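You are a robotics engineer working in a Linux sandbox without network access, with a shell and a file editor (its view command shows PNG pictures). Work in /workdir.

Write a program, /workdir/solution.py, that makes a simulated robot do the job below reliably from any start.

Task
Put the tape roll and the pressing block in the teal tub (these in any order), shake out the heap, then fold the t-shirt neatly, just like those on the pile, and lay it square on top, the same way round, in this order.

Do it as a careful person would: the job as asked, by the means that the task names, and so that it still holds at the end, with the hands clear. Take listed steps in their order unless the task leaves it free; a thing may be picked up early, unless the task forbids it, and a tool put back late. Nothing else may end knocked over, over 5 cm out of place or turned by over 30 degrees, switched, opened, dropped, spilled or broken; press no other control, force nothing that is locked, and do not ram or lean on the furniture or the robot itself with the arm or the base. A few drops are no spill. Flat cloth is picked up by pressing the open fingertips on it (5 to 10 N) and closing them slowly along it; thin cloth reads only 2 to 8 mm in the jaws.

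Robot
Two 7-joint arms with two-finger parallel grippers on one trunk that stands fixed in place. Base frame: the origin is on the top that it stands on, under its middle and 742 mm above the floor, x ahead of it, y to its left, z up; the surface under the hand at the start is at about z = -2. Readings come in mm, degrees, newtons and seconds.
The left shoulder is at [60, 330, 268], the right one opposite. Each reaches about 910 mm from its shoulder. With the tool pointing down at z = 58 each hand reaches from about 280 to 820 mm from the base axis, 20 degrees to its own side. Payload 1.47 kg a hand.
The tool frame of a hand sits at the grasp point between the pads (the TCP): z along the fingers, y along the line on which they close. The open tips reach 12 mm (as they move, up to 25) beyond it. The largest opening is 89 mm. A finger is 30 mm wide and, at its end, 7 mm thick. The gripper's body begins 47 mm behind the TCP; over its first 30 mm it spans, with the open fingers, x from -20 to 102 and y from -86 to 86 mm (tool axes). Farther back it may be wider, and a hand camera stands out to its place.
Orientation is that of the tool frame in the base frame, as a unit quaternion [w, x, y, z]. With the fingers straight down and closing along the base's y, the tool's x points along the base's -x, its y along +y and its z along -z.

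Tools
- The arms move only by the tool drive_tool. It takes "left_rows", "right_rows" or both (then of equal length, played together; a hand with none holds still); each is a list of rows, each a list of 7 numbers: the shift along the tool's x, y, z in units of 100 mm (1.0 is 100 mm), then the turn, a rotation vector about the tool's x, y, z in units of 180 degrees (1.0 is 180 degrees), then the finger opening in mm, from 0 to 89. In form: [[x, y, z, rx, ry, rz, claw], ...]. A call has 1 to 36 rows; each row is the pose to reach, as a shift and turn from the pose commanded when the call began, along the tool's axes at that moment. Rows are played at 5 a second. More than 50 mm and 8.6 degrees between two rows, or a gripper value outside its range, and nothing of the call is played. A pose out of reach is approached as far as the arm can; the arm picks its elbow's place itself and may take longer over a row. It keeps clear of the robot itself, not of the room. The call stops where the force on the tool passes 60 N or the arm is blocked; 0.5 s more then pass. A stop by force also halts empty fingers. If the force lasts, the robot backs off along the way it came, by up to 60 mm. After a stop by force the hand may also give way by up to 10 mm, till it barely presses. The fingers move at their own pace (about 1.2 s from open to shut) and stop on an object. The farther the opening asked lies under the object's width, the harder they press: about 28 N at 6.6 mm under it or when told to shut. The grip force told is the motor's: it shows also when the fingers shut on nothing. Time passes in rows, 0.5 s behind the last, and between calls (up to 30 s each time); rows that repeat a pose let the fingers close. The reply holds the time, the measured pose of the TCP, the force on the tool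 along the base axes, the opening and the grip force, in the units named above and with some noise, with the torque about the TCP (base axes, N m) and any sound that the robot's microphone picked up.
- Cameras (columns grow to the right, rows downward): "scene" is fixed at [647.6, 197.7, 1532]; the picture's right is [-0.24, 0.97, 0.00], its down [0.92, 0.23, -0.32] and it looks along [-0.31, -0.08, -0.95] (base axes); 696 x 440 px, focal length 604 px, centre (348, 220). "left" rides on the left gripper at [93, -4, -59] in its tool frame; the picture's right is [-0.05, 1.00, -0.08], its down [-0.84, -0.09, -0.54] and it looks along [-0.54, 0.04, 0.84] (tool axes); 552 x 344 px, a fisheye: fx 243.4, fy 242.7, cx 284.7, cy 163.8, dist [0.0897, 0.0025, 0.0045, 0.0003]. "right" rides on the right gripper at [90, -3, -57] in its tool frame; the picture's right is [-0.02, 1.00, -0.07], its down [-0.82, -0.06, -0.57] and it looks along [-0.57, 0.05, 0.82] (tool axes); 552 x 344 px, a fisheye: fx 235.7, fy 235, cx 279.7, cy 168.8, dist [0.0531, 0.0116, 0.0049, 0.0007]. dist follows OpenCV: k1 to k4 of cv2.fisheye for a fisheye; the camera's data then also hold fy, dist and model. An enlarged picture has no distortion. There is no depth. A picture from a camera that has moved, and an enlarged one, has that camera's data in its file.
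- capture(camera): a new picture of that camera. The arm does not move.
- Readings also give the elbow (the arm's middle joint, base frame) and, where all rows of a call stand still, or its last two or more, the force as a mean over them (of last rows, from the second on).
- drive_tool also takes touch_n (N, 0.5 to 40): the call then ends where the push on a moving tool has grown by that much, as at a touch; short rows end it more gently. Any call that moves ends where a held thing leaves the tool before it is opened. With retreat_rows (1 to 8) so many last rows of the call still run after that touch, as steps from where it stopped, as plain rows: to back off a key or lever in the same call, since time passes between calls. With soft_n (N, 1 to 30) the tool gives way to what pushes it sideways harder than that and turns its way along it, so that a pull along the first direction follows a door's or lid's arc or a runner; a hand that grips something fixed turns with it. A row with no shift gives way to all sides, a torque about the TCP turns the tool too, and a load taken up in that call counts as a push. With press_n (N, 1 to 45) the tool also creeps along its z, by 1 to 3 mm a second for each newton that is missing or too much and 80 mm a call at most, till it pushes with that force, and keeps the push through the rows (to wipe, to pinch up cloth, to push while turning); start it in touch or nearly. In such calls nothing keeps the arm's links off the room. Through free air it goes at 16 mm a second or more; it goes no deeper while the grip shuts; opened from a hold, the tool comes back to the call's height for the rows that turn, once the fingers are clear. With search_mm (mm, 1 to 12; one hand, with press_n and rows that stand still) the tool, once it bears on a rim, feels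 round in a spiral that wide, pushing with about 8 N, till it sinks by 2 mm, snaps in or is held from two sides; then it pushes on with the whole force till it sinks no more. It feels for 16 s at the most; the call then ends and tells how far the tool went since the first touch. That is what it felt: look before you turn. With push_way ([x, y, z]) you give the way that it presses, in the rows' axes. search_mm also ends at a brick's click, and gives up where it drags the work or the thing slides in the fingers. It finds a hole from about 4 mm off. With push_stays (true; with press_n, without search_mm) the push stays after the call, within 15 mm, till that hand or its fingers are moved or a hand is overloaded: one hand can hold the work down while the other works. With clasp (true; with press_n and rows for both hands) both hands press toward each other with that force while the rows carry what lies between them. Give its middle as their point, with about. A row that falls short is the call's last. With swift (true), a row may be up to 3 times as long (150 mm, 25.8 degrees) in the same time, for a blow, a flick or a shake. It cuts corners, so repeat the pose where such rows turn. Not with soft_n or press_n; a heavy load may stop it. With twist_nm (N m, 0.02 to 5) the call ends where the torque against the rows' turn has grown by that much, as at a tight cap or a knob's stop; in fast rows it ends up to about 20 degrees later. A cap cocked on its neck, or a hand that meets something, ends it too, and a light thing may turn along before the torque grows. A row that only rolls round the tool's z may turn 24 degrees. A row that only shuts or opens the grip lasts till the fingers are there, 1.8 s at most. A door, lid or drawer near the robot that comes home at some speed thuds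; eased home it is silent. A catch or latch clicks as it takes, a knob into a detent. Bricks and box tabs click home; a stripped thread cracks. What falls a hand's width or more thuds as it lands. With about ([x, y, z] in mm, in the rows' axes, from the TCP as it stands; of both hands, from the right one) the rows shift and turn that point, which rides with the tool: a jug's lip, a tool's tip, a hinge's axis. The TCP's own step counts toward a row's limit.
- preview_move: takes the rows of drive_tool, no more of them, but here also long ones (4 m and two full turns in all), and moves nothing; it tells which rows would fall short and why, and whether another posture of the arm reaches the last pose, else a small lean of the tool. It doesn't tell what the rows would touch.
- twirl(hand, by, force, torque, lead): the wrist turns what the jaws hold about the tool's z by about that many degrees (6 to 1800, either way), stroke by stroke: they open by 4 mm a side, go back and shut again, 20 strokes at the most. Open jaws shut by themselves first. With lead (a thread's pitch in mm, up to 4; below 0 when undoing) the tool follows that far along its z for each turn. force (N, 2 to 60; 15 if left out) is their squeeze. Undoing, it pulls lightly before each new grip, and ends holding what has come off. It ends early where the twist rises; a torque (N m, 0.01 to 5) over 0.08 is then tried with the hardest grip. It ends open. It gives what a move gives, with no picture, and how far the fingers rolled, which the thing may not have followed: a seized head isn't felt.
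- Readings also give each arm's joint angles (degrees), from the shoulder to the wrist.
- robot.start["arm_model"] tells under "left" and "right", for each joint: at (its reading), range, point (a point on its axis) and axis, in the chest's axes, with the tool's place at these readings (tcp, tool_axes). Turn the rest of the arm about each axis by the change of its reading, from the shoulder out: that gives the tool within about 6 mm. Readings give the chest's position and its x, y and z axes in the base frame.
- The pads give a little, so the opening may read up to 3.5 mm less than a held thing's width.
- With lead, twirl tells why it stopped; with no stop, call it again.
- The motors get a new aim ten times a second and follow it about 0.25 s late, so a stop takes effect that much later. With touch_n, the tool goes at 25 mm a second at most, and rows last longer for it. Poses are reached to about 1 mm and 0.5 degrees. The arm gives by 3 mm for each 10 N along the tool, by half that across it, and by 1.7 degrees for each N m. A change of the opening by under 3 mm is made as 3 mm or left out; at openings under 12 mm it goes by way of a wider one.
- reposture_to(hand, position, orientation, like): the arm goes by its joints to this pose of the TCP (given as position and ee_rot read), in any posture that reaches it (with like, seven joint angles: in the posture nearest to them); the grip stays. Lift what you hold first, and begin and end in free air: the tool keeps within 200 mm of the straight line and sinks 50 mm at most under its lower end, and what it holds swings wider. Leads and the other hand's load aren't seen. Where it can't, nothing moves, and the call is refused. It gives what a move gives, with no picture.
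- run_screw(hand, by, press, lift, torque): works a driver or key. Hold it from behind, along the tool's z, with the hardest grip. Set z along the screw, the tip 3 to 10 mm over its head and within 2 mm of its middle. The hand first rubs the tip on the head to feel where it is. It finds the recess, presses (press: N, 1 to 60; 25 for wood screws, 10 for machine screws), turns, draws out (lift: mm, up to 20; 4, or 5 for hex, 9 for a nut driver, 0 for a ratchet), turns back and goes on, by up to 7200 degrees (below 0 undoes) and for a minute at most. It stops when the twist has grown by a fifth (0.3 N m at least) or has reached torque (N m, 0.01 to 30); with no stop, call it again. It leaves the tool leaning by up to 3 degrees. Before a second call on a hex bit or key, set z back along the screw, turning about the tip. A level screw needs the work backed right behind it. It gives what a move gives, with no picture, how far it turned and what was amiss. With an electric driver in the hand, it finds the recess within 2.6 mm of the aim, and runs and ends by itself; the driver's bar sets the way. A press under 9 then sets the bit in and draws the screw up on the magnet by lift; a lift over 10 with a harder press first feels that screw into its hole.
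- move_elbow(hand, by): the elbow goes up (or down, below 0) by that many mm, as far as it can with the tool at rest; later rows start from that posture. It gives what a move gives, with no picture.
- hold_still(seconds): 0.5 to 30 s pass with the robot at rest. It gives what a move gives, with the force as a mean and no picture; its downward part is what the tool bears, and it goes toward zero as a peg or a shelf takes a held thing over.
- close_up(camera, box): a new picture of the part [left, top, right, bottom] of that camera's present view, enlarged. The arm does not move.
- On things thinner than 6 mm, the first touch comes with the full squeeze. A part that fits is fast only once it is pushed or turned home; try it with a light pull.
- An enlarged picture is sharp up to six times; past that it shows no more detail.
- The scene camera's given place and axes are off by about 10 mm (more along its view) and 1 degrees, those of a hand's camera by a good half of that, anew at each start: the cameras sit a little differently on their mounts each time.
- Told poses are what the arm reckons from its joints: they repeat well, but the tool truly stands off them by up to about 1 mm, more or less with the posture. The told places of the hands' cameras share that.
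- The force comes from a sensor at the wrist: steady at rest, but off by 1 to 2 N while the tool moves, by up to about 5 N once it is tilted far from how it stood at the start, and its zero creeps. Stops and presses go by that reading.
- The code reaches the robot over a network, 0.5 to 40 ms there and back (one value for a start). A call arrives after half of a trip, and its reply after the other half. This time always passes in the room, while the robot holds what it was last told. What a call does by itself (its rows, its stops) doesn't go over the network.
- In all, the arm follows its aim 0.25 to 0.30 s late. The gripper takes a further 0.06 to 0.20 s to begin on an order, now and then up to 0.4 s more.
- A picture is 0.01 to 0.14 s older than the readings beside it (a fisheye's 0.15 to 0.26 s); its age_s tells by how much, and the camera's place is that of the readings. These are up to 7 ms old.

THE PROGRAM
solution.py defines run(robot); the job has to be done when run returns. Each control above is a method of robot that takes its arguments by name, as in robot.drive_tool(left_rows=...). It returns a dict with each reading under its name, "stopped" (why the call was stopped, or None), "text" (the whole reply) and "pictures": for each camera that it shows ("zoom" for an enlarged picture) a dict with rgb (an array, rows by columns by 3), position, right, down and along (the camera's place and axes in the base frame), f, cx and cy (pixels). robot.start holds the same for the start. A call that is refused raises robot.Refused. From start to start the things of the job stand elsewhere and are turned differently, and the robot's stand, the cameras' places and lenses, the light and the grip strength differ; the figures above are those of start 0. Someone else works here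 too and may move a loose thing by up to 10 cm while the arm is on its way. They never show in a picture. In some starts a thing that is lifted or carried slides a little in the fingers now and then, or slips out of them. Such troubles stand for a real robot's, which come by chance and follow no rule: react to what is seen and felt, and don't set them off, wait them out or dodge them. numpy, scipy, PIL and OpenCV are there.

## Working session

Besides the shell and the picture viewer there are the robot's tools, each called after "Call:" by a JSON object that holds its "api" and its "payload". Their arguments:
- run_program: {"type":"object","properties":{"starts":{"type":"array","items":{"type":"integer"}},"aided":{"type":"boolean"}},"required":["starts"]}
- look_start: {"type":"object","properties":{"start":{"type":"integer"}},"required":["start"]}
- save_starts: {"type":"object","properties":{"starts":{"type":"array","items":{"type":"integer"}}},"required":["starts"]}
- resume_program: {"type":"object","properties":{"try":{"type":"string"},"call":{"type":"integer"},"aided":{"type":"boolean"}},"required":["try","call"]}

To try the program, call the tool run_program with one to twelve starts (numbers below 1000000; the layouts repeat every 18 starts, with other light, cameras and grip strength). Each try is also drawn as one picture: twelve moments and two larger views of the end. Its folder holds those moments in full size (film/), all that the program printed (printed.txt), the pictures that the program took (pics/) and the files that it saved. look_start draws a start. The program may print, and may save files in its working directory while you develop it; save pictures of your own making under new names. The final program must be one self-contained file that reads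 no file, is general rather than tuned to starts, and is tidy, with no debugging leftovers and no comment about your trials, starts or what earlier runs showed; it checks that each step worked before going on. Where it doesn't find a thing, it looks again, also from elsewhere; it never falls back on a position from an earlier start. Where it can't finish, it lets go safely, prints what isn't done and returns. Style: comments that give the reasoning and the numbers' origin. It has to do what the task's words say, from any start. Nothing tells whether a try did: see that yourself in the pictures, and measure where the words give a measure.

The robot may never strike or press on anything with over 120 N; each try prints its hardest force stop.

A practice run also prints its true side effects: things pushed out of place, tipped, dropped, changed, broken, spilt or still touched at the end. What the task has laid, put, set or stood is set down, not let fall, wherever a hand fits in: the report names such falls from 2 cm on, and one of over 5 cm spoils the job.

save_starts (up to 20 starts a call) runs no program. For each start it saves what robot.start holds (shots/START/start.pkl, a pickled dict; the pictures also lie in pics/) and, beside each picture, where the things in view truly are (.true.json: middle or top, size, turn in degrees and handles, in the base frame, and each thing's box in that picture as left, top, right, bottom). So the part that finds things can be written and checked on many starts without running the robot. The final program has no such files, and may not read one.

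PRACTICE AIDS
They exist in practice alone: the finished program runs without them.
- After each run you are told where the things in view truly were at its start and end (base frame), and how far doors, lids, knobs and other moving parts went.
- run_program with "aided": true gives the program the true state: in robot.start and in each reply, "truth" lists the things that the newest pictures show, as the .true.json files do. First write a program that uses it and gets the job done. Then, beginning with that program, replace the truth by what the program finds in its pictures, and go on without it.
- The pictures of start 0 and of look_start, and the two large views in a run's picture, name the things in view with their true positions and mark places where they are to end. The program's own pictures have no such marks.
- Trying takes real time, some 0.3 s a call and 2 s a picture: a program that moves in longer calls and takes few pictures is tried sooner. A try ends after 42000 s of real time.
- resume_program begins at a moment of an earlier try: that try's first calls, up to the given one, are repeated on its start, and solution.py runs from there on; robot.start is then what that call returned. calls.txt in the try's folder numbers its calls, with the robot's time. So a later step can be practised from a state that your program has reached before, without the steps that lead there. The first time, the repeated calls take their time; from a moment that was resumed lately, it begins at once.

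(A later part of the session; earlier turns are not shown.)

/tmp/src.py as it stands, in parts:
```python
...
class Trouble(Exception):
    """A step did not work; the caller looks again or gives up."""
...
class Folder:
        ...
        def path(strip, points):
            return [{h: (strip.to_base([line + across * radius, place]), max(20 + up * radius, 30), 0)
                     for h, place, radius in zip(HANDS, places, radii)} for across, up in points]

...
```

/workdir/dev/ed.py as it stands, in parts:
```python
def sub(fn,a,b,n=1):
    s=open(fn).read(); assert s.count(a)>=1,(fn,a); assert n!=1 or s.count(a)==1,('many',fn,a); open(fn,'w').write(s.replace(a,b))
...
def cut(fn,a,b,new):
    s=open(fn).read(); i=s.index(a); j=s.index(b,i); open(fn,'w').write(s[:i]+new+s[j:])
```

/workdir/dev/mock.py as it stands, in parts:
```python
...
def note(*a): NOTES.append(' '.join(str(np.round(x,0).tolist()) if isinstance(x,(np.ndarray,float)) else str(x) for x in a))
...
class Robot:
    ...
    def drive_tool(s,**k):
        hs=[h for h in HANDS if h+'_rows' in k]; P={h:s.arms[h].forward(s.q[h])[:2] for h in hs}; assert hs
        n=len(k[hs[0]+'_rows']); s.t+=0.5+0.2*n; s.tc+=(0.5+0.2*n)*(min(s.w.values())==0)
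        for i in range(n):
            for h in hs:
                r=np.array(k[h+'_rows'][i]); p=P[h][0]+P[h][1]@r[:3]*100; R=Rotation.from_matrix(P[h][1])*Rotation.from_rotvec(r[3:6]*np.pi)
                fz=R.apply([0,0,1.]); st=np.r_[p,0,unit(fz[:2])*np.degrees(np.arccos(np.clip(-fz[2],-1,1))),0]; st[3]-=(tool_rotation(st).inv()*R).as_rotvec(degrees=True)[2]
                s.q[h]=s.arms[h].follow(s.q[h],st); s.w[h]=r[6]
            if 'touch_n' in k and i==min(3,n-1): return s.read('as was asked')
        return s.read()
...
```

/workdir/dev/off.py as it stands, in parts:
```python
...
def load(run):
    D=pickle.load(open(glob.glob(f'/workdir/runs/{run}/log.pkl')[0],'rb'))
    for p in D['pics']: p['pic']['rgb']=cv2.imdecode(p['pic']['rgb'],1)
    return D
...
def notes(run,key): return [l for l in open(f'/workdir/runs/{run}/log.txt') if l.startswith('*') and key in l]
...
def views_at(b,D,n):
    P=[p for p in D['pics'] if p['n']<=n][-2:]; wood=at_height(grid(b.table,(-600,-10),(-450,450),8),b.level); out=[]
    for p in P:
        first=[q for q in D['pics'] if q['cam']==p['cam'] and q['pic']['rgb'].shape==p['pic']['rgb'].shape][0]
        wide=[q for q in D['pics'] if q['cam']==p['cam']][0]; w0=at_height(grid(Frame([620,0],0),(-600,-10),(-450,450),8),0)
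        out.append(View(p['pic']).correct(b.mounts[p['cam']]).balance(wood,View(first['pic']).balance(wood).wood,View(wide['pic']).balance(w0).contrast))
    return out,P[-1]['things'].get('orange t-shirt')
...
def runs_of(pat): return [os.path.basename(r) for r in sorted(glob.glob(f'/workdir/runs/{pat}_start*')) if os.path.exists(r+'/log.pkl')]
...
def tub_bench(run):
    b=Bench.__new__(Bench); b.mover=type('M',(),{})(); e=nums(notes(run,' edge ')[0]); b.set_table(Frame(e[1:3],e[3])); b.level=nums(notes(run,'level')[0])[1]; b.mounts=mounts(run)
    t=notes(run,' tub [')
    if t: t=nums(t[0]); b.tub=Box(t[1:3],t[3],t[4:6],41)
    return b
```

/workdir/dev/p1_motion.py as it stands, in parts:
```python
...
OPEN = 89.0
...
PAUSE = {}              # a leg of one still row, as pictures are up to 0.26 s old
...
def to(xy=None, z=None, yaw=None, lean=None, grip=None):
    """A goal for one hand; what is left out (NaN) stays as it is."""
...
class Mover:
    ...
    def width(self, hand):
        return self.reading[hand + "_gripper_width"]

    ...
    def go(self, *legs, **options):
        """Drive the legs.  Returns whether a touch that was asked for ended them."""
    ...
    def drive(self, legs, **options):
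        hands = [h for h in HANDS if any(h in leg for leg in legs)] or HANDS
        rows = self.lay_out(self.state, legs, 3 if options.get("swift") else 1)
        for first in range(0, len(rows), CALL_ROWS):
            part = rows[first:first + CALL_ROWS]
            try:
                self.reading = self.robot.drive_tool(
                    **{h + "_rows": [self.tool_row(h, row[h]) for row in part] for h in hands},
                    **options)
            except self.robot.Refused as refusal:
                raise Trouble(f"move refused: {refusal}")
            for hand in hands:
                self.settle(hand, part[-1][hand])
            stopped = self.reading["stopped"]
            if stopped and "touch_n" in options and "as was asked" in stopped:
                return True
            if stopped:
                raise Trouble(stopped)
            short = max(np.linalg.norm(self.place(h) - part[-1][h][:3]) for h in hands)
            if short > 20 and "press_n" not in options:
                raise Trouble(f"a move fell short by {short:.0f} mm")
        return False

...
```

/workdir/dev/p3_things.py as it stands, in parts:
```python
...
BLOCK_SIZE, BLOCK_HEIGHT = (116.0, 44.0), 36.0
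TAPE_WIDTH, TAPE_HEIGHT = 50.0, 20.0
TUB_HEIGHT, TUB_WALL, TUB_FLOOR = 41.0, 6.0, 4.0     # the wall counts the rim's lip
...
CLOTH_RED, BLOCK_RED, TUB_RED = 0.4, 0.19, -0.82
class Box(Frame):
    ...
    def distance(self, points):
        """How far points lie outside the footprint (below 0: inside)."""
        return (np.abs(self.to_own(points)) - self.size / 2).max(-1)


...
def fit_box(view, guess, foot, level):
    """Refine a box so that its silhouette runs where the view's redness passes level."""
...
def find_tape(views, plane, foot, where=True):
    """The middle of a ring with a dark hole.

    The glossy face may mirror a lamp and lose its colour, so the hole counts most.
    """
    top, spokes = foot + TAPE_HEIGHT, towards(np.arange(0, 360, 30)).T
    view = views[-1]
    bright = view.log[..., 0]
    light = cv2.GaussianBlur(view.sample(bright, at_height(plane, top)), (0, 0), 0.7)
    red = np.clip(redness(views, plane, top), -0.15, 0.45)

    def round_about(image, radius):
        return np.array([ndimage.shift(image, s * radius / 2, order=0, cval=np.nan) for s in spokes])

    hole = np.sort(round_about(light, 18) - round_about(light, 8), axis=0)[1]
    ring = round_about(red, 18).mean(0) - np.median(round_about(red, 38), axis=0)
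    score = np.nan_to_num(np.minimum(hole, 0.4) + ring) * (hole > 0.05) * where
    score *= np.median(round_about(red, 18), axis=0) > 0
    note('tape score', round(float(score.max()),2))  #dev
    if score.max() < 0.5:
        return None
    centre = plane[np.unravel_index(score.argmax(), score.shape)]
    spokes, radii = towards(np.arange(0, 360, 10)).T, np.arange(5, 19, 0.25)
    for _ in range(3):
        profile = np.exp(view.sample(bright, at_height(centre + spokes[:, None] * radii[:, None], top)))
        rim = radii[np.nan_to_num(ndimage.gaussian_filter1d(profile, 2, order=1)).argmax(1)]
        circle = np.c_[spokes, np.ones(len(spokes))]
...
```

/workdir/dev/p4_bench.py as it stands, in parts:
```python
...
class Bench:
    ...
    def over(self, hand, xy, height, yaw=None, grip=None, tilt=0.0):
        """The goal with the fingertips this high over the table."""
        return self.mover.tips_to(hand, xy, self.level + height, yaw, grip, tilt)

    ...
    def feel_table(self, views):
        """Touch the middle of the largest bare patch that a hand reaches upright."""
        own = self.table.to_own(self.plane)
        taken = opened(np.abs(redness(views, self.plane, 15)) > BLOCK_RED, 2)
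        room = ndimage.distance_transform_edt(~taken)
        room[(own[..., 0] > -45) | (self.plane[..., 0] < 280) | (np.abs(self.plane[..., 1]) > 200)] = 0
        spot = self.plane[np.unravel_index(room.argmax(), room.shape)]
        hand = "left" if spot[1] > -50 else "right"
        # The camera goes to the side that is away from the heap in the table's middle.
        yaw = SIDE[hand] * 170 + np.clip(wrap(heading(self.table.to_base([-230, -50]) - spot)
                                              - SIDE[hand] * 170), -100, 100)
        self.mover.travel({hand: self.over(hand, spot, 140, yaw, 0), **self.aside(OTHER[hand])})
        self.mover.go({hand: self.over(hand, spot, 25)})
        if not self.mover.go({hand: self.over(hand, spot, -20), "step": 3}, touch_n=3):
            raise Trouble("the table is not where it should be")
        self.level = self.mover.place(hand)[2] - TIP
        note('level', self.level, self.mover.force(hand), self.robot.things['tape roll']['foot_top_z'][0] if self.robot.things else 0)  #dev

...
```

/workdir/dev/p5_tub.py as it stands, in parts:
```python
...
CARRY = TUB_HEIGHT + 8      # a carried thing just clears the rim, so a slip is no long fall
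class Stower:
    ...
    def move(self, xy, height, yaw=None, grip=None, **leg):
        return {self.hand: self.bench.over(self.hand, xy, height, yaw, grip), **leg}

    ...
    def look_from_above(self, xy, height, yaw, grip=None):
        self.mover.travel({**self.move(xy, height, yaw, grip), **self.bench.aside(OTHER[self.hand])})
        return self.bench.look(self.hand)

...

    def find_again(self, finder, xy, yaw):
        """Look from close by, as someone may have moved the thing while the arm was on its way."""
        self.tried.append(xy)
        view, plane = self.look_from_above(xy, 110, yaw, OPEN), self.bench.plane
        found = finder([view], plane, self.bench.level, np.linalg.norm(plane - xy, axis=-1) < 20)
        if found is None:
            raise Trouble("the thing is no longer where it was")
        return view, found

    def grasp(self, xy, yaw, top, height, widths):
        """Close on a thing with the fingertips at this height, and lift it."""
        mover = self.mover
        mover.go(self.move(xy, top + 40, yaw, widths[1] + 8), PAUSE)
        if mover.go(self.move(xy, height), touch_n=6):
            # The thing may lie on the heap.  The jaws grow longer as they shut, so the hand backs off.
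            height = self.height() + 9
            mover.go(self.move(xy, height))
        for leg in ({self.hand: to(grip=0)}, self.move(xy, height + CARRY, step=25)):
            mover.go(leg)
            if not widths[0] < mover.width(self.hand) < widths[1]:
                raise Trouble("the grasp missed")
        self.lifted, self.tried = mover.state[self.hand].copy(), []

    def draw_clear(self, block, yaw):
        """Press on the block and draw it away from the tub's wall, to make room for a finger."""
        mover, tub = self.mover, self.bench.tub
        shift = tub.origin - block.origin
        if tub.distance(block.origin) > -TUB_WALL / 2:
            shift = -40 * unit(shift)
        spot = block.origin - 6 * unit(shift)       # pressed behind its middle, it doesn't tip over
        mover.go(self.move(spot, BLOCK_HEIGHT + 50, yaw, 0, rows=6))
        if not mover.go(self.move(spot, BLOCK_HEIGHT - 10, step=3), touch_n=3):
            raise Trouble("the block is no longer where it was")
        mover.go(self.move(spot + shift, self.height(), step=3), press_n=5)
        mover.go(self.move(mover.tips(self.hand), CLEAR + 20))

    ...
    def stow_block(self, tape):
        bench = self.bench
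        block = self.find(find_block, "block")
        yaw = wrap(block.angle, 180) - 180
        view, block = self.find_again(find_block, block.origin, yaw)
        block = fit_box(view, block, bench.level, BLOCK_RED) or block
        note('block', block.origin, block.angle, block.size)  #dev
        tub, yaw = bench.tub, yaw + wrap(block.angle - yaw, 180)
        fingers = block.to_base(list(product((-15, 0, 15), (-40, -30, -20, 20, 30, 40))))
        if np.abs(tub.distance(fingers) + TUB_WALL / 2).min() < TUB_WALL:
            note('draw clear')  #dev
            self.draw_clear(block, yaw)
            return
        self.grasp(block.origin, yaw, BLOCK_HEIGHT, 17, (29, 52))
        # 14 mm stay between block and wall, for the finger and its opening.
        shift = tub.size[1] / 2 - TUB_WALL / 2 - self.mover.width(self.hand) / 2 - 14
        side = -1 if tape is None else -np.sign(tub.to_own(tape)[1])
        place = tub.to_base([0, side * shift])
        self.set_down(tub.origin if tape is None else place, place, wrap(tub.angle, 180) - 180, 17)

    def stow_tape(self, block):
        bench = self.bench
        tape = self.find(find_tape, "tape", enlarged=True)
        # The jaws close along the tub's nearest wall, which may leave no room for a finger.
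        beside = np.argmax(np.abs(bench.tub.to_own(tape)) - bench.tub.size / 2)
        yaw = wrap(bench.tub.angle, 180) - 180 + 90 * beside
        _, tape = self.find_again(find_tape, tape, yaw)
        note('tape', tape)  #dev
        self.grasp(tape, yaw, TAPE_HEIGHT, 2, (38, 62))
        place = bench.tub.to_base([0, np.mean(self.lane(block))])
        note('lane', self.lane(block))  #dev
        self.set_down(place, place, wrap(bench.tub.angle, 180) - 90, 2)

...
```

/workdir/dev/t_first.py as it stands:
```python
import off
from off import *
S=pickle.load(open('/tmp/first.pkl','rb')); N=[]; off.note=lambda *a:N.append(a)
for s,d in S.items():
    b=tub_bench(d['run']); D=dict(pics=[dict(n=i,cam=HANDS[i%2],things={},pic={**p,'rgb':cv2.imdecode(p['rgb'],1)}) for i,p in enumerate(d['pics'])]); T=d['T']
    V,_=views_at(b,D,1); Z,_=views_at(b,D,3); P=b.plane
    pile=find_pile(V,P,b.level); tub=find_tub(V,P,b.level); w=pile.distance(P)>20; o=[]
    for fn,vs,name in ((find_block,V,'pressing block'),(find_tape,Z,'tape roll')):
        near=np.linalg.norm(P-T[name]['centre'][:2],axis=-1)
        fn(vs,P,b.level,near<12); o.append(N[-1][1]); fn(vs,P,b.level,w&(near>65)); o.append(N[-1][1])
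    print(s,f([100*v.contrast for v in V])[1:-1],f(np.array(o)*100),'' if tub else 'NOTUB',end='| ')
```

View /tmp/a.png

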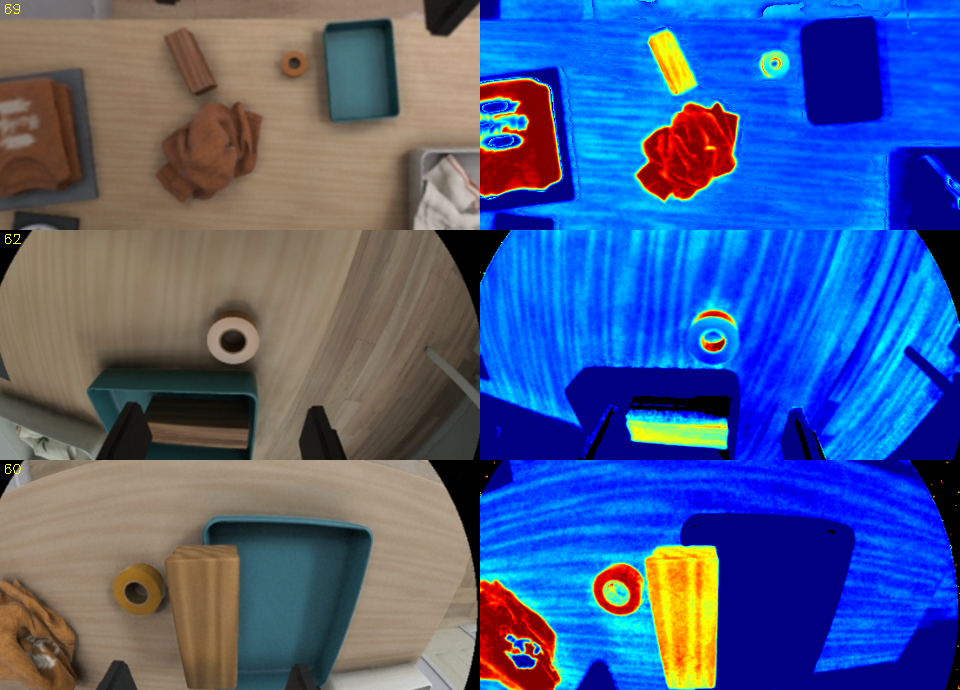

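```bash
cd /workdir/dev && python3 - <<'E'
from ed import *
F='p3_things.py'
cut(F,"    score = np.nan_to_num(np.minimum(hole, 0.4)","    note('tape score'",'''    score = np.nan_to_num(np.interp(hole, [0, 0.4, 1.2], [0, 0.4, 0.75]) + ring) * (hole > 0.05) * where
    score *= (np.median(round_about(red, 18), axis=0) > 0) | (hole > 0.6)
''')
sub(F,"-0.15, 0.45)","-0.05, 0.45)")
F='p5_tub.py'
cut(F,"    def find_again","    def draw_clear",'''    def find_again(self, finder, xy, yaw):
        """Look from close by, as someone may have moved the thing while the arm was on its way.

        Returns the view, the thing, and how high it rests: after a slip, that may be on the rim.
        """
        bench, height = self.bench, 110 + 40 * (len(self.tried) % 3)
        self.tried.append(xy)
        view, off = self.look_from_above(xy, height, yaw, OPEN), np.linalg.norm(bench.plane - xy, axis=-1)
        for rest, where in ((0, off < 20), (TUB_HEIGHT, (off < 45) & (abs(bench.tub.distance(bench.plane)) < 20))):
            found = finder([view], bench.plane, bench.level + rest, where)
            if found is not None:
                return view, found, rest
        raise Trouble("the thing is no longer where it was")

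    def grasp(self, xy, yaw, rest, height, widths):
        """Close on a thing with the fingertips this high over its foot, and lift it."""
        mover = self.mover
        mover.go(self.move(xy, rest + height + 55, yaw, widths[1] + 8), PAUSE)
        if mover.go(self.move(xy, rest + height), touch_n=6):
            # The thing may lie on the heap.  The jaws grow longer as they shut, so the hand backs off.
            mover.go(self.move(xy, self.height() + 9))
        for leg in ({self.hand: to(grip=0)}, self.move(xy, max(height + CARRY, self.height() + 10), step=25)):
            mover.go(leg)
            if not widths[0] < mover.width(self.hand) < widths[1]:
                raise Trouble("the grasp missed")
        self.lifted, self.tried = mover.state[self.hand].copy(), []

''')
sub(F,"view, block = self.find_again","view, block, rest = self.find_again")
sub(F,"fit_box(view, block, bench.level, BLOCK_RED)","fit_box(view, block, bench.level + rest, BLOCK_RED)")
sub(F,"        if np.abs(tub.distance(fingers)","        if not rest and np.abs(tub.distance(fingers)")
sub(F,"yaw, BLOCK_HEIGHT, 17, (29","yaw, rest, 17, (29")
sub(F,"_, tape = self.find_again","_, tape, rest = self.find_again")
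sub(F,"yaw, TAPE_HEIGHT, 2,","yaw, rest, 2,")
sub('p1_motion.py','''"as was asked" in stopped:''','''"force on the tool" in stopped:''')
sub('mock.py',"'as was asked'","'force on the tool'")
sub('p4_bench.py','''self.over(hand, spot, -20), "step": 3}''','''self.over(hand, spot, -20), "step": 1.5}''')
E
python3 t_first.py | sed -E 's/ [0-9]+,[0-9]+ \[[0-9]+,[0-9]+,([0-9,]+)\]/ \1/g'; cat > /tmp/q.py <<'E'
import sys; sys.path.insert(0,'/workdir/dev')
import off
from off import *
N=[]; off.note=lambda *a:N.append(a); S=[]
for run in runs_of('019')+runs_of('017'):
    if not notes(run,' tub ['): continue
    D=load(run); b=tub_bench(run)
    for p in D['pics']:
        if 'find_again' not in p['where']: continue
        t=p['things']['tape roll']; v=views_at(b,D,p['n'])[0][1]
        if np.linalg.norm(v.position[:2]-t['centre'][:2])>110: continue
        c=find_tape([v],b.plane,b.level,np.linalg.norm(b.plane-t['centre'][:2],axis=-1)<20); S.append((N[-1][1],run[-2:],None if c is None else round(np.linalg.norm(c-t['centre'][:2]))))
print('\n',sorted(S)[:14],max(s[2] or 0 for s in S))
D=load('019_start69'); c=D['calls'][-1]; print(len(c[2]['right_rows']),c[2]['right_rows'][0],{k:v for k,v in c[3].items() if k.startswith('right_') and 'rot' not in k})
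E
python3 /tmp/q.py
```

```text
66 102,56 | 65 105,68 | 64 98,73 | 63 53,65 | 62 108,59 | 61 80,52 | 60 108,52 | 59 98,71 | 58 99,50 | 57 108,49 | 56 94,61 | 40 94,74 | 50 100,62 | 49 102,67 | 48 104,60 | 46 90,50 | 45 77,74 | 44 109,63 | 42 102,53 | 41 118,76 | 38 92,58 | 37 86,75 | 36 106,52 | 35 104,75 | 34 90,62 | 33 98,53 | 32 88,67 | 30 117,43 | 29 109,74 | 28 88,77 | 25 77,53 | 23 96,73 | 21 108,52 | 19 114,59 | 31 89,65 | 27 57,58 | 26 104,60 | 24 102,49 | 22 87,64 | 20 102,59 | 18 108,39 | 
 [(0.0, '45', None), (0.0, '48', None), (0.0, '66', None), (0.79, '62', 2), (0.79, '62', 2), (0.79, '62', 3), (0.79, '62', 3), (0.79, '62', 3), (0.8, '62', 2), (0.8, '62', 3), (0.8, '62', 3), (0.8, '62', 3), (0.84, '62', 3), (0.87, '68', 1)] 11
15 [0.0, 0.0, 0.03, 0.0, 0.0, 0.0, 0.0] {'right_position': [281.4, -199.8, 17.2], 'right_contact_force': [0.4, 0.3, 0.1], 'right_ft_torque': [-0.04, 0.04, -0.01], 'right_gripper_width': 1.1, 'right_grasp_force': 0.8, 'right_joint angles': [8.1, -10.7, 26.9, 171.3, 15.3, 19.1, 110.0], 'right_elbow': [47.9, -308.1, 565.1]}
```

```bash
cd /workdir/dev; ls; wc -l p*.py; cat build.sh; cat e11.py; cat e12.py
```

```text
brief.sh
build.sh
col.py
cross.py
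devlog.py
drag.py
e1.py
e10.py
e11.py
e12.py
e2.py
e3.py
e4.py
e5.py
e6.py
e7.py
e8.py
e9.py
ed.py
edge.py
edges.json
geo.py
kin.py
lay.py
layouts.pkl
lib0.py
mk.sh
mock.py
off.py
old
p0_head.py
p1_motion.py
p2_view.py
p3_things.py
p4_bench.py
p5_tub.py
p6_cloth.py
p7_open.py
p8_fold.py
p9_run.py
pert.sh
sw.py
t_cal.py
t_cont.py
t_edge.py
t_first.py
t_mock.py
t_obj.py
t_place.py
v14.py
    58 p0_head.py
   374 p1_motion.py
   149 p2_view.py
   197 p3_things.py
   138 p4_bench.py
   196 p5_tub.py
   348 p6_cloth.py
   216 p7_open.py
   208 p8_fold.py
    47 p9_run.py
  1931 total
#!/bin/sh
cd /workdir/dev; cat p[0-9]_*.py $1 devlog.py > ../solution.py; python3 -m py_compile ../solution.py
LIMIT=10000
import random
LIMIT=1500
def run(robot):
    rnd=random.Random(str(robot.start['right_position'])+'b'); bench=Bench(robot); bench.get_ready(); st=Stower(bench); sd=Stower.set_down; done=set()
    def set_down(s,entry,place,yaw,height):
        if height not in done:
            done.add(height); a=s.mover.tips('right')[:2]; y0=s.mover.state['right'][3]; d=rnd.uniform(-45,50) if height>5 else rnd.uniform(-25,35)
            k=np.linspace(0,1,101); k=k[np.abs(bench.tub.distance(a+k[:,None]*(entry-a))-d).argmin()]
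            s.mover.go(s.move(a+k*(entry-a),height+CARRY,y0+k*(yaw-y0),step=30)); s.mover.go({'right':to(grip=75)}); s.mover.go(s.move(s.mover.tips('right'),130)); s.mover.go({'right':to(grip=0)})
            bench.look('right'); t=robot.things['pressing block' if height>5 else 'tape roll']; note('DROPPED',round(d),bench.tub.to_own(t['centre']),t['foot_top_z'],t['tilt'])
            raise Trouble('test')
        return sd(s,entry,place,yaw,height)
    Stower.set_down=set_down
    try: st.stow_both()
    finally:
        for n in ('pressing block','tape roll'): t=robot.things[n]; note('END',bench.tub.to_own(t['centre']),t['foot_top_z'],t['tilt'])
```

```bash
cd /workdir/dev; cat p0*.py p1*.py p2*.py
```

```text
"""Clear the table into the tub, shake out the t-shirt, fold it and stack it."""
from itertools import product
from typing import NamedTuple

import cv2
import numpy as np
from scipy import ndimage
from scipy.optimize import least_squares, minimize
from scipy.spatial import cKDTree
from scipy.spatial.transform import Rotation

HANDS = ("left", "right")
SIDE = {"left": 1, "right": -1}
OTHER = {"left": "right", "right": "left"}


class Trouble(Exception):
    """A step did not work; the caller looks again or gives up."""


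MISHAPS = (Trouble, ValueError, IndexError, cv2.error)      # fits to a picture that shows nothing fail so


def unit(v):
    return np.asarray(v, float) / (np.linalg.norm(v) + 1e-9)


def heading(v):
    return float(np.degrees(np.arctan2(v[1], v[0])))


def towards(degrees):
    return np.array([np.cos(np.radians(degrees)), np.sin(np.radians(degrees))])


def wrap(degrees, period=360):
    return (degrees + period / 2) % period - period / 2


def at_height(xy, z):
    xy = np.asarray(xy, float)[..., :2]
    return np.concatenate([xy, np.full(xy.shape[:-1] + (1,), float(z))], -1)


class Frame:
    """A frame in the table's plane: its origin and the heading of its first axis."""

    def __init__(self, origin, angle):
        self.origin, self.angle = np.array(origin[:2], float), float(angle)
        self.axes = np.array([towards(angle), towards(angle + 90)])

    def to_base(self, points):
        return self.origin + np.asarray(points, float) @ self.axes

    def to_own(self, points):
        return (np.asarray(points, float)[..., :2] - self.origin) @ self.axes.T


# ---------------------------------------------------------------- motion
#
# A hand's state is [x, y, z, yaw, lean_x, lean_y, opening].  At yaw 0 the jaws
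# close along y and the camera is on the robot's side; the lean is the way that
# the fingers point off the vertical, in degrees.

FINGERS_DOWN = Rotation.from_matrix(np.diag([-1.0, 1.0, -1.0]))
ROW_MM, ROW_DEGREES, CALL_ROWS = 46.0, 7.6, 36    # a little under drive_tool's limits
OPEN = 89.0
TIP = 24.0              # nearly shut fingers end this far beyond the TCP
CLEAR = 75.0            # fingertips this high pass over the tub and the pile
PAUSE = {}              # a leg of one still row, as pictures are up to 0.26 s old
ELBOW_RADIUS = 95.0     # the elbow's housing round the joint's point, and some air
SIDE_WALL_Y = 640.0     # the table's left end, and the wall on it, is never nearer


def tool_rotation(state):
    lean = Rotation.from_rotvec([state[5], -state[4], 0.0], degrees=True)
    return lean * Rotation.from_euler("z", state[3], degrees=True) * FINGERS_DOWN


def to(xy=None, z=None, yaw=None, lean=None, grip=None):
    """A goal for one hand; what is left out (NaN) stays as it is."""
    goal = np.full(7, np.nan)
    for part, value in ((slice(0, 2), xy), (2, z), (3, yaw), (slice(4, 6), lean), (6, grip)):
        if value is not None:
            goal[part] = value
    return goal


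def ways(goals):
    """The orders in which hands can go to their goals, each as a list of legs."""
    in_turn = [{h: goal} for h, goal in goals.items()]
    return [[goals], in_turn, in_turn[::-1]] if len(goals) > 1 else [[goals]]


def hand_spheres(tcp, tool, opening):
    """Centres and radii that cover a hand's fingers, knuckles, body and camera."""
    finger, knuckle = opening / 2 + 3, opening / 4 + 34
    spheres = np.array([[0, finger, 0, 18], [0, -finger, 0, 18], [0, knuckle, -60, 30],
                        [0, -knuckle, -60, 30], [0, 0, -115, 50], [0, 0, -180, 48],
                        [95, 0, -62, 26], [65, 0, -115, 24]], float)
    return tcp + spheres[:, :3] @ tool.T, spheres[:, 3]


class Arm:
    """One arm's kinematics, to foresee where a path takes the elbow."""

    def __init__(self, model, chest):
        self.zero = np.radians(model["at"])
        self.limits = np.radians(model["range"]) + np.radians([2.0, -2.0])
        self.points = np.array(model["point"]) + chest
        self.axes = np.array([unit(a) for a in model["axis"]])
        self.tcp = np.array(model["tcp"]) + chest
        self.tool = Rotation.from_matrix(np.array(model["tool_axes"]).T).as_matrix()

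    def forward(self, joints):
        """TCP, tool axes, and each joint's point and axis."""
        turns = Rotation.from_rotvec(self.axes * (joints - self.zero)[:, None]).as_matrix()
        turn, shift, points, axes = np.eye(3), np.zeros(3), [], []
        for point, axis, own_turn in zip(self.points, self.axes, turns):
            points.append(turn @ point + shift)
            axes.append(turn @ axis)
            turn = turn @ own_turn
            shift = points[-1] - turn @ point
        return turn @ self.tcp + shift, turn @ self.tool, np.array(points), np.array(axes)

    def follow(self, joints, state, rounds=6):
        """The joints after a step to state by the least joint motion, as the robot does it."""
        goal = tool_rotation(state).as_matrix()
        for _ in range(rounds):
            tcp, tool, points, axes = self.forward(joints)
            jacobian = np.vstack([np.cross(axes, tcp - points).T / 1000, axes.T])
            error = np.r_[(state[:3] - tcp) / 1000, Rotation.from_matrix(goal @ tool.T).as_rotvec()]
            if np.abs(error).max() < 5e-4:
                break
            step = jacobian.T @ np.linalg.solve(jacobian @ jacobian.T + 1e-5 * np.eye(6), error)
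            joints = np.clip(joints + step, *self.limits.T)
        return joints

    def posture(self, state):
        """The joints for a state, with the elbow about upright and the wrist free to roll inward."""
        joints = np.radians([55, -10, 0, 115, 0, 75, -125])     # so, over the table's middle at yaw 0
        start = np.r_[self.forward(joints)[0], np.zeros(4)]
        for share in np.linspace(0, 1, 6):
            aim = start + (state - start) * share
            aim[3] = heading(aim[:2] - self.points[0][:2]) - heading(start[:2] - self.points[0][:2])
            joints = self.follow(joints, aim)
        _, tool, _, axes = self.forward(joints)
        joints[6] -= np.radians(state[3] - aim[3]) * np.sign(axes[6] @ tool[:, 2])
        return joints

    def lean(self, tips, room):
        """The least lean, along the line from the shoulder, that leaves the arm at ease.

        At ease, it is neither folded up nor stretched out, and the elbow goes
        back by room at the most.  The lengths are those of the arm's model.
        """
        upper, fore, hand, offset = 298.0, 351.0, 247.0 + TIP, 76.0
        out, leans = tips - self.points[0], np.radians(np.arange(-35, 46, 0.5))
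        ahead = np.linalg.norm(out[:2]) - hand * np.sin(leans) - offset * np.cos(leans)
        above = out[2] + hand * np.cos(leans) - offset * np.sin(leans)
        span = np.hypot(ahead, above)
        bend = np.arccos(np.clip((upper ** 2 + span ** 2 - fore ** 2) / (2 * upper * span), -1, 1))
        back = -upper * np.cos(np.arctan2(above, ahead) + bend)
        strain = np.maximum([170 - span, span - 620, 110 - ahead, back - 160,
                             back * max(unit(out[:2])[0], 0.85) - room], 0).sum(0)
        return unit(out[:2]) * np.degrees(leans[np.argmin(strain + np.abs(leans))])

    def spheres(self, joints, opening):
        """Centres and radii that cover the hand, then the arm down to its base."""
        tcp, tool, points, _ = self.forward(joints)
        hand, radii = hand_spheres(tcp, tool, opening)
        shoulder, elbow, wrist = points[0], points[3], points[5]
        arm = [points[6], wrist, (2 * wrist + elbow) / 3, (wrist + 2 * elbow) / 3, elbow,
               (elbow + shoulder) / 2, shoulder, shoulder - [0, 0, 100], shoulder - [0, 0, 200]]
        return np.vstack([hand, arm]), np.r_[radii, 55, 80, 70, 70, 80, 70, 85, 85, 85]


class Mover:
    """Drives both hands along straight legs given in the base frame."""

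    def __init__(self, robot):
        self.robot, self.reading = robot, robot.start
        self.back_wall = None
        self.obstacles = {}     # name: (footprint, z of its top)
        chest = np.array(robot.start["chest position"])
        self.arms = {h: Arm(robot.start["arm_model"][h], chest) for h in HANDS}
        self.state = {h: np.r_[np.zeros(6), min(self.width(h), OPEN)] for h in HANDS}
        for hand in HANDS:
            self.settle(hand, self.state[hand])

    def width(self, hand):
        return self.reading[hand + "_gripper_width"]

    def force(self, hand):
        return np.array(self.reading[hand + "_contact_force"])

    def place(self, hand):
        return np.array(self.reading[hand + "_position"], float)

    def turn(self, hand):
        return Rotation.from_quat(np.roll(self.reading[hand + "_ee_rot"], -1))

    def joints(self, hand):
        return np.radians(self.reading[hand + "_joint angles"])

    def tips(self, hand):
        """Where the fingertips have been told to be."""
        return self.state[hand][:3] + tool_rotation(self.state[hand]).apply([0, 0, TIP])

    def lean_at(self, hand, tips):
        arm = self.arms[hand]
        return arm.lean(tips, self.back_wall.to_own(arm.points[0])[0] - ELBOW_RADIUS - 30)

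    def tips_to(self, hand, xy, z, yaw=None, grip=None, tilt=0.0):
        """The goal that brings the fingertips there, leaning by what the arm needs, plus tilt."""
        lean = self.lean_at(hand, at_height(xy, z)) + tilt
        tcp = at_height(xy, z) - tool_rotation(np.r_[np.zeros(4), lean]).apply([0, 0, TIP])
        return to(tcp[:2], tcp[2], yaw, lean, grip)

    def nearest_yaw(self, hand, xy, yaw):
        """The yaw, kept within the last joint's range: the camera can't pass the shoulder's side."""
        middle = heading(xy[:2] - self.arms[hand].points[0][:2]) + SIDE[hand] * 180
        return float(np.clip(yaw, middle - 165, middle + 165))

    def home(self, hand, yaw):
        """A state high up on the hand's own side, where it can turn freely."""
        xy = np.array([self.back_wall.origin[0] + 630, SIDE[hand] * 190])
        return self.tips_to(hand, xy, 230, self.nearest_yaw(hand, xy, yaw), self.state[hand][6])

    def reach(self, goals):
        """Take the hands to their goals: together, in turn, or after a step aside."""
        objections = []
        for ahead, outward, up in ((0, 0, 0), (0, 70, 0), (70, 0, 0), (0, 40, 70), (0, 140, 30), (-70, 0, 0)):
            detour = {h: self.tips_to(h, self.tips(h) + [ahead, SIDE[h] * outward, 0], max(self.tips(h)[2] + up, CLEAR))
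                      for h in goals if ahead or outward or self.tips(h)[2] < CLEAR - 15}
            for way in ways(goals):
                legs = [part for leg in way for part in ({h: detour[h] for h in leg if h in detour}, leg) if part]
                objections.append(self.objection(legs))
                if not objections[-1]:
                    self.go(*legs, PAUSE)
                    return
        raise Trouble(objections[0])

    def go_home(self, hands):
        self.reach({h: self.home(h, self.state[h][3]) for h in hands})

    def travel(self, goals):
        """Take empty hands anywhere; wide turns are made at home, by the joints."""
        if all(abs(goals[h][3] - self.state[h][3]) < 100 and self.tips(h)[2] > CLEAR - 15 for h in goals) \
                and not self.objection([goals]):
            self.go(goals, PAUSE)
            return
        self.go_home(goals)
        for hand in goals:
            self.take_posture(hand, self.home(hand, goals[hand][3]))
        self.reach(goals)

    def settle(self, hand, wanted):
        """Note the commanded state: the wanted one if it was reached, else the measured one."""
        state = wanted.copy()
        if np.linalg.norm(self.place(hand) - wanted[:3]) > 2.5:
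            state[:3] = self.place(hand)
        turn = self.turn(hand)
        if np.degrees((turn * tool_rotation(wanted).inv()).magnitude()) > 1.0:
            fingers = turn.apply([0, 0, 1.0])
            state[4:6] = unit(fingers[:2]) * np.degrees(np.arccos(np.clip(-fingers[2], -1, 1)))
            state[3] -= (tool_rotation(state).inv() * turn).as_rotvec(degrees=True)[2]
        self.state[hand] = state

    def lay_out(self, now, legs, stride=1):
        """Cut legs into rows.

        A leg maps hands to goals, and may give "step" (mm a row), "rows" (their
        least number) and "ease" (the opening changes along the leg, not at once).
        """
        rows = []
        for leg in legs:
            end = {h: np.where(np.isnan(leg[h]), now[h], leg[h]) if h in leg else now[h]
                   for h in HANDS}
            count, too_long = leg.get("rows", 1), 2.0
            while too_long > 1:
                lines = {h: self.line(h, now[h], end[h], count) for h in HANDS}
                steps = np.diff(list(lines.values()), axis=1)
                too_long = max(
                    np.linalg.norm(steps[..., :3], axis=2).max() / leg.get("step", ROW_MM * stride),
                    np.linalg.norm(steps[..., 3:6], axis=2).max() / (ROW_DEGREES * stride))
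                count = max(count + 1, int(count * too_long))
            if not leg.get("ease"):
                for hand in HANDS:
                    lines[hand][:, 6] = end[hand][6]
            rows += [dict(zip(HANDS, row)) for row in zip(lines["left"][1:], lines["right"][1:])]
            now = end
        return rows

    def line(self, hand, start, end, count):
        """States along a straight line; on a long one the hand leans as each place needs."""
        line = np.linspace(start, end, count + 1)
        if np.linalg.norm(end[:3] - start[:3]) > 110:
            needed = np.array([self.lean_at(hand, state[:3] - [0, 0, TIP]) for state in line])
            line[:, 4:6] += needed - np.linspace(needed[0], needed[-1], count + 1)
        return line

    def objection(self, legs, start=(), drifting=False, margin=0.0):
        """Why these legs can't be driven safely, or None; start has hands that begin elsewhere.

        Unless they are left drifting, the elbows are taken to stand upright as each leg begins.
        """
        now = {**self.state, **dict(start)}
        joints = {h: self.arms[h].posture(start[h]) if h in start else self.joints(h) for h in HANDS}
        before = self.clearances(joints, now)
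        for leg in legs:
            moving = [h for h in HANDS if h in leg]
            if not drifting:
                joints.update({h: self.arms[h].posture(now[h]) for h in moving})
            for now in self.lay_out(now, [leg]):
                for hand in moving:
                    joints[hand] = self.arms[hand].follow(joints[hand], now[hand])
                    tcp, tool, _, _ = self.arms[hand].forward(joints[hand])
                    askew = np.abs(tool - tool_rotation(now[hand]).as_matrix()).max()
                    if np.linalg.norm(tcp - now[hand][:3]) > 4 or askew > 0.02:
                        return f"the {hand} arm can't reach {now[hand][:4].round()}"
                for what, air in self.clearances(joints, now).items():
                    if air < min(margin, before[what] - 3):    # leaving a tight place is fine
                        return f"{what} too close at {[now[h][:4].round() for h in HANDS]}"
        return None

    def glance(self, legs):
        """A quick objection to these legs, from their ends alone."""
        now = self.state
        for leg in legs:
            now = {h: np.where(np.isnan(leg[h]), now[h], leg[h]) if h in leg else now[h] for h in HANDS}
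            if any(abs(self.nearest_yaw(h, now[h], now[h][3]) - now[h][3]) > 1 for h in HANDS if h in leg):
                return "a wrist can't turn that far"
            (left, radii), (right, _) = (hand_spheres(now[h][:3], tool_rotation(now[h]).as_matrix(), now[h][6])
                                         for h in HANDS)
            for what, air in self.air_round(left, right, radii).items():
                if air < 2:
                    return f"{what} too close at {[now[h][:4].round() for h in HANDS]}"
        return None

    def air_round(self, left, right, radii):
        """The room that both arms' spheres leave to each other and to all else."""
        gaps = np.linalg.norm(left[:, None] - right, axis=2) - radii[:, None] - radii
        both, radii = np.vstack([left, right]), np.tile(radii, 2)
        # The post between the shoulders: a round foot, a plate on that and a thin pole.
        off_axis = np.hypot(both[:, 0], both[:, 1])
        things = {"post's foot": (off_axis - 56, 65), "post": (off_axis - 15, np.inf),
                  "post's plate": (np.linalg.norm(np.maximum(np.abs(both[:, :2]) - [74, 29], 0), axis=1), 115),
                  **{name: (box.distance(both), top) for name, (box, top) in self.obstacles.items()}}
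        air = {"arms": gaps.min()}
        for name, (outside, top) in things.items():
            air[name] = (np.hypot(np.maximum(outside, 0), np.maximum(both[:, 2] - top, 0)) - radii).min()
        return air

    def clearances(self, joints, row):
        (left, radii), (right, _) = (self.arms[h].spheres(joints[h], row[h][6]) for h in HANDS)
        own = min((np.linalg.norm(arm[:8, None] - arm[-3:], axis=2) - radii[:8, None] - 68).min()
                  for arm in (left, right))
        return {**self.air_round(left, right, radii), "own base": own,
                "back wall": self.back_wall.to_own([left, right])[..., 0].min() - ELBOW_RADIUS,
                "side wall": SIDE_WALL_Y - self.back_wall.to_own(left)[:, 1].max() - ELBOW_RADIUS}

    def go(self, *legs, **options):
        """Drive the legs.  Returns whether a touch that was asked for ended them."""
        if not self.objection(legs, drifting=True):
            return self.drive(legs, **options)
        objection = self.objection(legs)
        if objection:
            raise Trouble(objection)
        for leg in legs:
            if self.objection([leg], drifting=True):
                for hand in set(leg) & set(HANDS):
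                    self.raise_elbow(hand)
            if self.drive([leg], **options):
                return True
        return False

    def raise_elbow(self, hand):
        arm = self.arms[hand]
        upright, now = (arm.forward(joints)[2][3] for joints in (arm.posture(self.state[hand]), self.joints(hand)))
        if np.linalg.norm(upright - now) > 15:
            try:
                self.reading = self.robot.move_elbow(hand=hand, by=max(upright[2] - now[2], 10.0))
                note('plan elbow', hand, now, upright, self.reading.get(hand + '_elbow'))  #dev
            except self.robot.Refused as refusal:
                raise Trouble(f"the elbow can't be raised: {refusal}")

    def drive(self, legs, **options):
        hands = [h for h in HANDS if any(h in leg for leg in legs)] or HANDS
        rows = self.lay_out(self.state, legs, 3 if options.get("swift") else 1)
        for first in range(0, len(rows), CALL_ROWS):
            part = rows[first:first + CALL_ROWS]
            try:
                self.reading = self.robot.drive_tool(
                    **{h + "_rows": [self.tool_row(h, row[h]) for row in part] for h in hands},
                    **options)
            except self.robot.Refused as refusal:
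                raise Trouble(f"move refused: {refusal}")
            for hand in hands:
                self.settle(hand, part[-1][hand])
            stopped = self.reading["stopped"]
            if stopped and "touch_n" in options and "force on the tool" in stopped:
                return True
            if stopped:
                raise Trouble(stopped)
            short = max(np.linalg.norm(self.place(h) - part[-1][h][:3]) for h in hands)
            if short > 20 and "press_n" not in options:
                raise Trouble(f"a move fell short by {short:.0f} mm")
        return False

    def tool_row(self, hand, state):
        back = tool_rotation(self.state[hand]).inv()
        shift = back.apply(state[:3] - self.state[hand][:3]) / 100
        turn = (back * tool_rotation(state)).as_rotvec() / np.pi
        return [float(v) for v in (*shift, *turn, np.clip(state[6], 0, OPEN))]

    def take_posture(self, hand, state):
        """Go to state by the joints.  Along rows the elbow drifts, and would end up in a wall."""
        joints = self.arms[hand].posture(state)
        try:
            self.reading = self.robot.reposture_to(
                hand=hand, position=state[:3].tolist(), like=np.degrees(joints).tolist(),
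                orientation=np.roll(tool_rotation(state).as_quat(), 1).tolist())
        except self.robot.Refused:
            note('posture refused')  #dev
            self.go({hand: state})
            return
        self.settle(hand, np.r_[state[:6], self.state[hand][6]])
        if self.reading["stopped"]:
            raise Trouble(self.reading["stopped"])


# ---------------------------------------------------------------- pictures

class View:
    """A picture with its camera; axes holds the picture's right, down and along."""

    def __init__(self, picture):
        self.rgb = np.ascontiguousarray(picture["rgb"], np.uint8)
        self.position = np.array(picture["position"], float)
        self.axes = np.array([picture[k] for k in ("right", "down", "along")], float)
        self.focal = np.array([picture["f"], picture.get("fy", picture["f"])], float)
        self.centre = np.array([picture["cx"], picture["cy"]], float) - 0.5
        self.dist = picture["dist"] if picture.get("model") == "fisheye" else None
        # In logarithms, shade shifts all three colours alike and drops out of their differences.
        self.log = np.log(cv2.GaussianBlur(self.rgb.astype(np.float32), (0, 0), 0.8) + 3)

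    def mounted(self, error):
        """Position and axes if the camera sits off by error (mm and radians, its own axes)."""
        return self.position + error[:3] @ self.axes, cv2.Rodrigues(error[3:])[0] @ self.axes

    def correct(self, error):
        self.position, self.axes = self.mounted(error)
        return self

    def balance(self, table_points, wood=None, contrast=None):
        """Set red, which runs from 0 on the table to 1 on the shirts (NaN where it is black).

        Each camera has its own colour cast and saturation.  Its first picture
        tells them: an eighth of the table is covered with shirts then.
        """
        ratio = self.log[..., 0] - self.log[..., 1]
        ratio[(self.log.max(-1) < np.log(22)) & (ratio < 0.25)] = np.nan
        table = self.sample(ratio, table_points)
        table = table[np.isfinite(table)]
        self.wood = np.median(table) if wood is None else wood
        for _ in range(3):
            alike = table[np.abs(table - self.wood) < 0.05]
            self.wood = np.median(alike) if len(alike) > 50 else self.wood
        self.contrast = contrast or np.percentile(table, 94) - self.wood
        self.red = (ratio - self.wood) / self.contrast
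        return self

    def project(self, points):
        own = (np.asarray(points, float) - self.position) @ self.axes.T
        if self.dist is None:
            return self.centre + self.focal * own[..., :2] / np.maximum(own[..., 2:], 1e-3)
        off_axis = np.linalg.norm(own[..., :2], axis=-1, keepdims=True) + 1e-9
        angle = np.arctan2(off_axis, own[..., 2:])
        bent = angle * np.polyval([*self.dist[::-1], 1.0], angle ** 2)
        return self.centre + self.focal * bent * own[..., :2] / off_axis

    def silhouette(self, points):
        """The pixels that a convex body with these points covers."""
        outline = cv2.convexHull(self.project(points).astype(np.int32))
        return cv2.fillConvexPoly(np.zeros(self.rgb.shape[:2], np.uint8), outline, 1) > 0

    def sample(self, image, points):
        """An image of this view's size, read at a 2-D array of points; NaN outside."""
        pixels = self.project(points).astype(np.float32)
        return cv2.remap(image.astype(np.float32), pixels, None, cv2.INTER_LINEAR,
                         borderValue=(np.nan,) * 4)


def find_front_edge(views):
    """The table's frame: its origin lies on the front edge, straight ahead of the robot.

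    Table and floor are both wood.  But from view to view the floor's planks
    shift, and only a line in the table's own plane stays in its place.
    """
    plane, lines = at_height(grid(Frame([0, 0], 0), (380, 760), (-480, 420), 2), 0), []
    for view in views:
        slope = ndimage.gaussian_filter(view.sample(view.log, plane), (1.5, 8, 0), order=(1, 0, 0), truncate=2)
        size = np.linalg.norm(slope, axis=-1)
        lines.append(np.clip(np.log(size / np.nanmedian(size) + 1e-3), -0.5, 1.2))
    everywhere, best = np.nansum(lines, 0).ravel(), (-np.inf, None)
    for angle in np.arange(-12, 12.1, 0.25):
        strips = (Frame([0, 0], angle).to_own(plane)[..., 0] // 2).astype(int).ravel()
        score = np.bincount(strips, everywhere)
        score = score - ndimage.median_filter(score, 25)
        if score.max() > best[0]:
            best = (score.max(), Frame([(2 * score.argmax() + 1) / towards(angle)[0], 0], angle))
            ratio = score.max() / score[abs(np.arange(len(score)) - score.argmax()) > 8].max()  #dev
    best[1].ratio = ratio; note('edge', best[1].origin, best[1].angle, ratio)  #dev
    return best[1]


def grid(frame, first, second, step):
    """Points of the table's plane, step mm apart, over these ranges of a frame's axes."""
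    own = np.meshgrid(np.arange(*first, step), np.arange(*second, step), indexing="ij")
    return frame.to_base(np.stack(own, -1))


def mount_errors(shots, table):
    """How each hand's camera sits off its stated mount, from (hand, view) pairs.

    Features are matched between views from above; with the right mounts, the
    two rays to a feature meet.
    """
    plane = at_height(grid(table, (-560, 0), (-520, 520), 1.3), 20)
    sift, features = cv2.SIFT_create(1500, contrastThreshold=0.008), []
    for hand, view in shots:
        grey = view.sample(view.log.mean(-1), plane)
        usable = ndimage.binary_erosion(np.isfinite(grey), iterations=6)
        grey = np.nan_to_num(128 + 90 * (grey - np.nanmedian(grey)), nan=128)
        keys, looks = sift.detectAndCompute(np.clip(grey, 0, 255).astype(np.uint8),
                                            usable.astype(np.uint8))
        places = table.to_base(np.array([k.pt[::-1] for k in keys]) * 1.3 + [-560, -520])
        features.append((places, looks, (at_height(places, 20) - view.position) @ view.axes.T))
    pairs, matcher = [], cv2.BFMatcher()
    for a, (places_a, looks_a, rays_a) in enumerate(features):
        for b, (places_b, looks_b, rays_b) in enumerate(features[:a]):
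            near = np.linalg.norm(places_a[:, None] - places_b, axis=2) < 70
            found = [(m[0].queryIdx, m[0].trainIdx)
                     for m in matcher.knnMatch(looks_a, looks_b, 2, near.astype(np.uint8))
                     if len(m) == 2 and m[0].distance < min(0.7 * m[1].distance, 230)]
            if found:
                i, j = np.array(found).T
                pairs.append((a, b, rays_a[i], rays_b[j]))
    spread = np.array([4, 4, 5, 0.01, 0.01, 0.01])      # the stated errors of the mounts

    def misses(scaled):
        errors = dict(zip(HANDS, scaled.reshape(2, 6) * spread))
        cameras = [view.mounted(errors[hand]) for hand, view in shots]
        parts = [0.5 * scaled]
        for a, b, rays_a, rays_b in pairs:
            across = np.cross(rays_a @ cameras[a][1], rays_b @ cameras[b][1])
            parts.append(across @ (cameras[a][0] - cameras[b][0]) / np.linalg.norm(across, axis=1))
        return np.concatenate(parts)

    scaled = np.zeros(12)
    for tolerance in (5.0, 2.0, 0.8):
        scaled = least_squares(misses, scaled, loss="cauchy", f_scale=tolerance).x
    note('calib', len(misses(scaled)), int((abs(misses(scaled))<1.5).sum()), float(np.median(abs(misses(scaled)))), scaled)  #dev
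    return dict(zip(HANDS, scaled.reshape(2, 6) * spread))


def relief(views, plane, heights):
    """For a plane's 1 mm grid, the height at which two views match best; NaN where none does."""
    greys, matches = [view.log.mean(-1) for view in views], []

    def blur(image, size=7):
        return cv2.GaussianBlur(image, (0, 0), size)

    for z in heights:
        a, b = (view.sample(grey, at_height(plane, z)) for view, grey in zip(views, greys))
        a, b = blur(a, 1) - blur(a, 4), blur(b, 1) - blur(b, 4)
        matches.append(np.nan_to_num(blur(a * b) / np.sqrt(blur(a * a) * blur(b * b) + 1e-12)))
    return np.where(np.max(matches, 0) > 0.7, heights[np.argmax(matches, 0)], np.nan)
```

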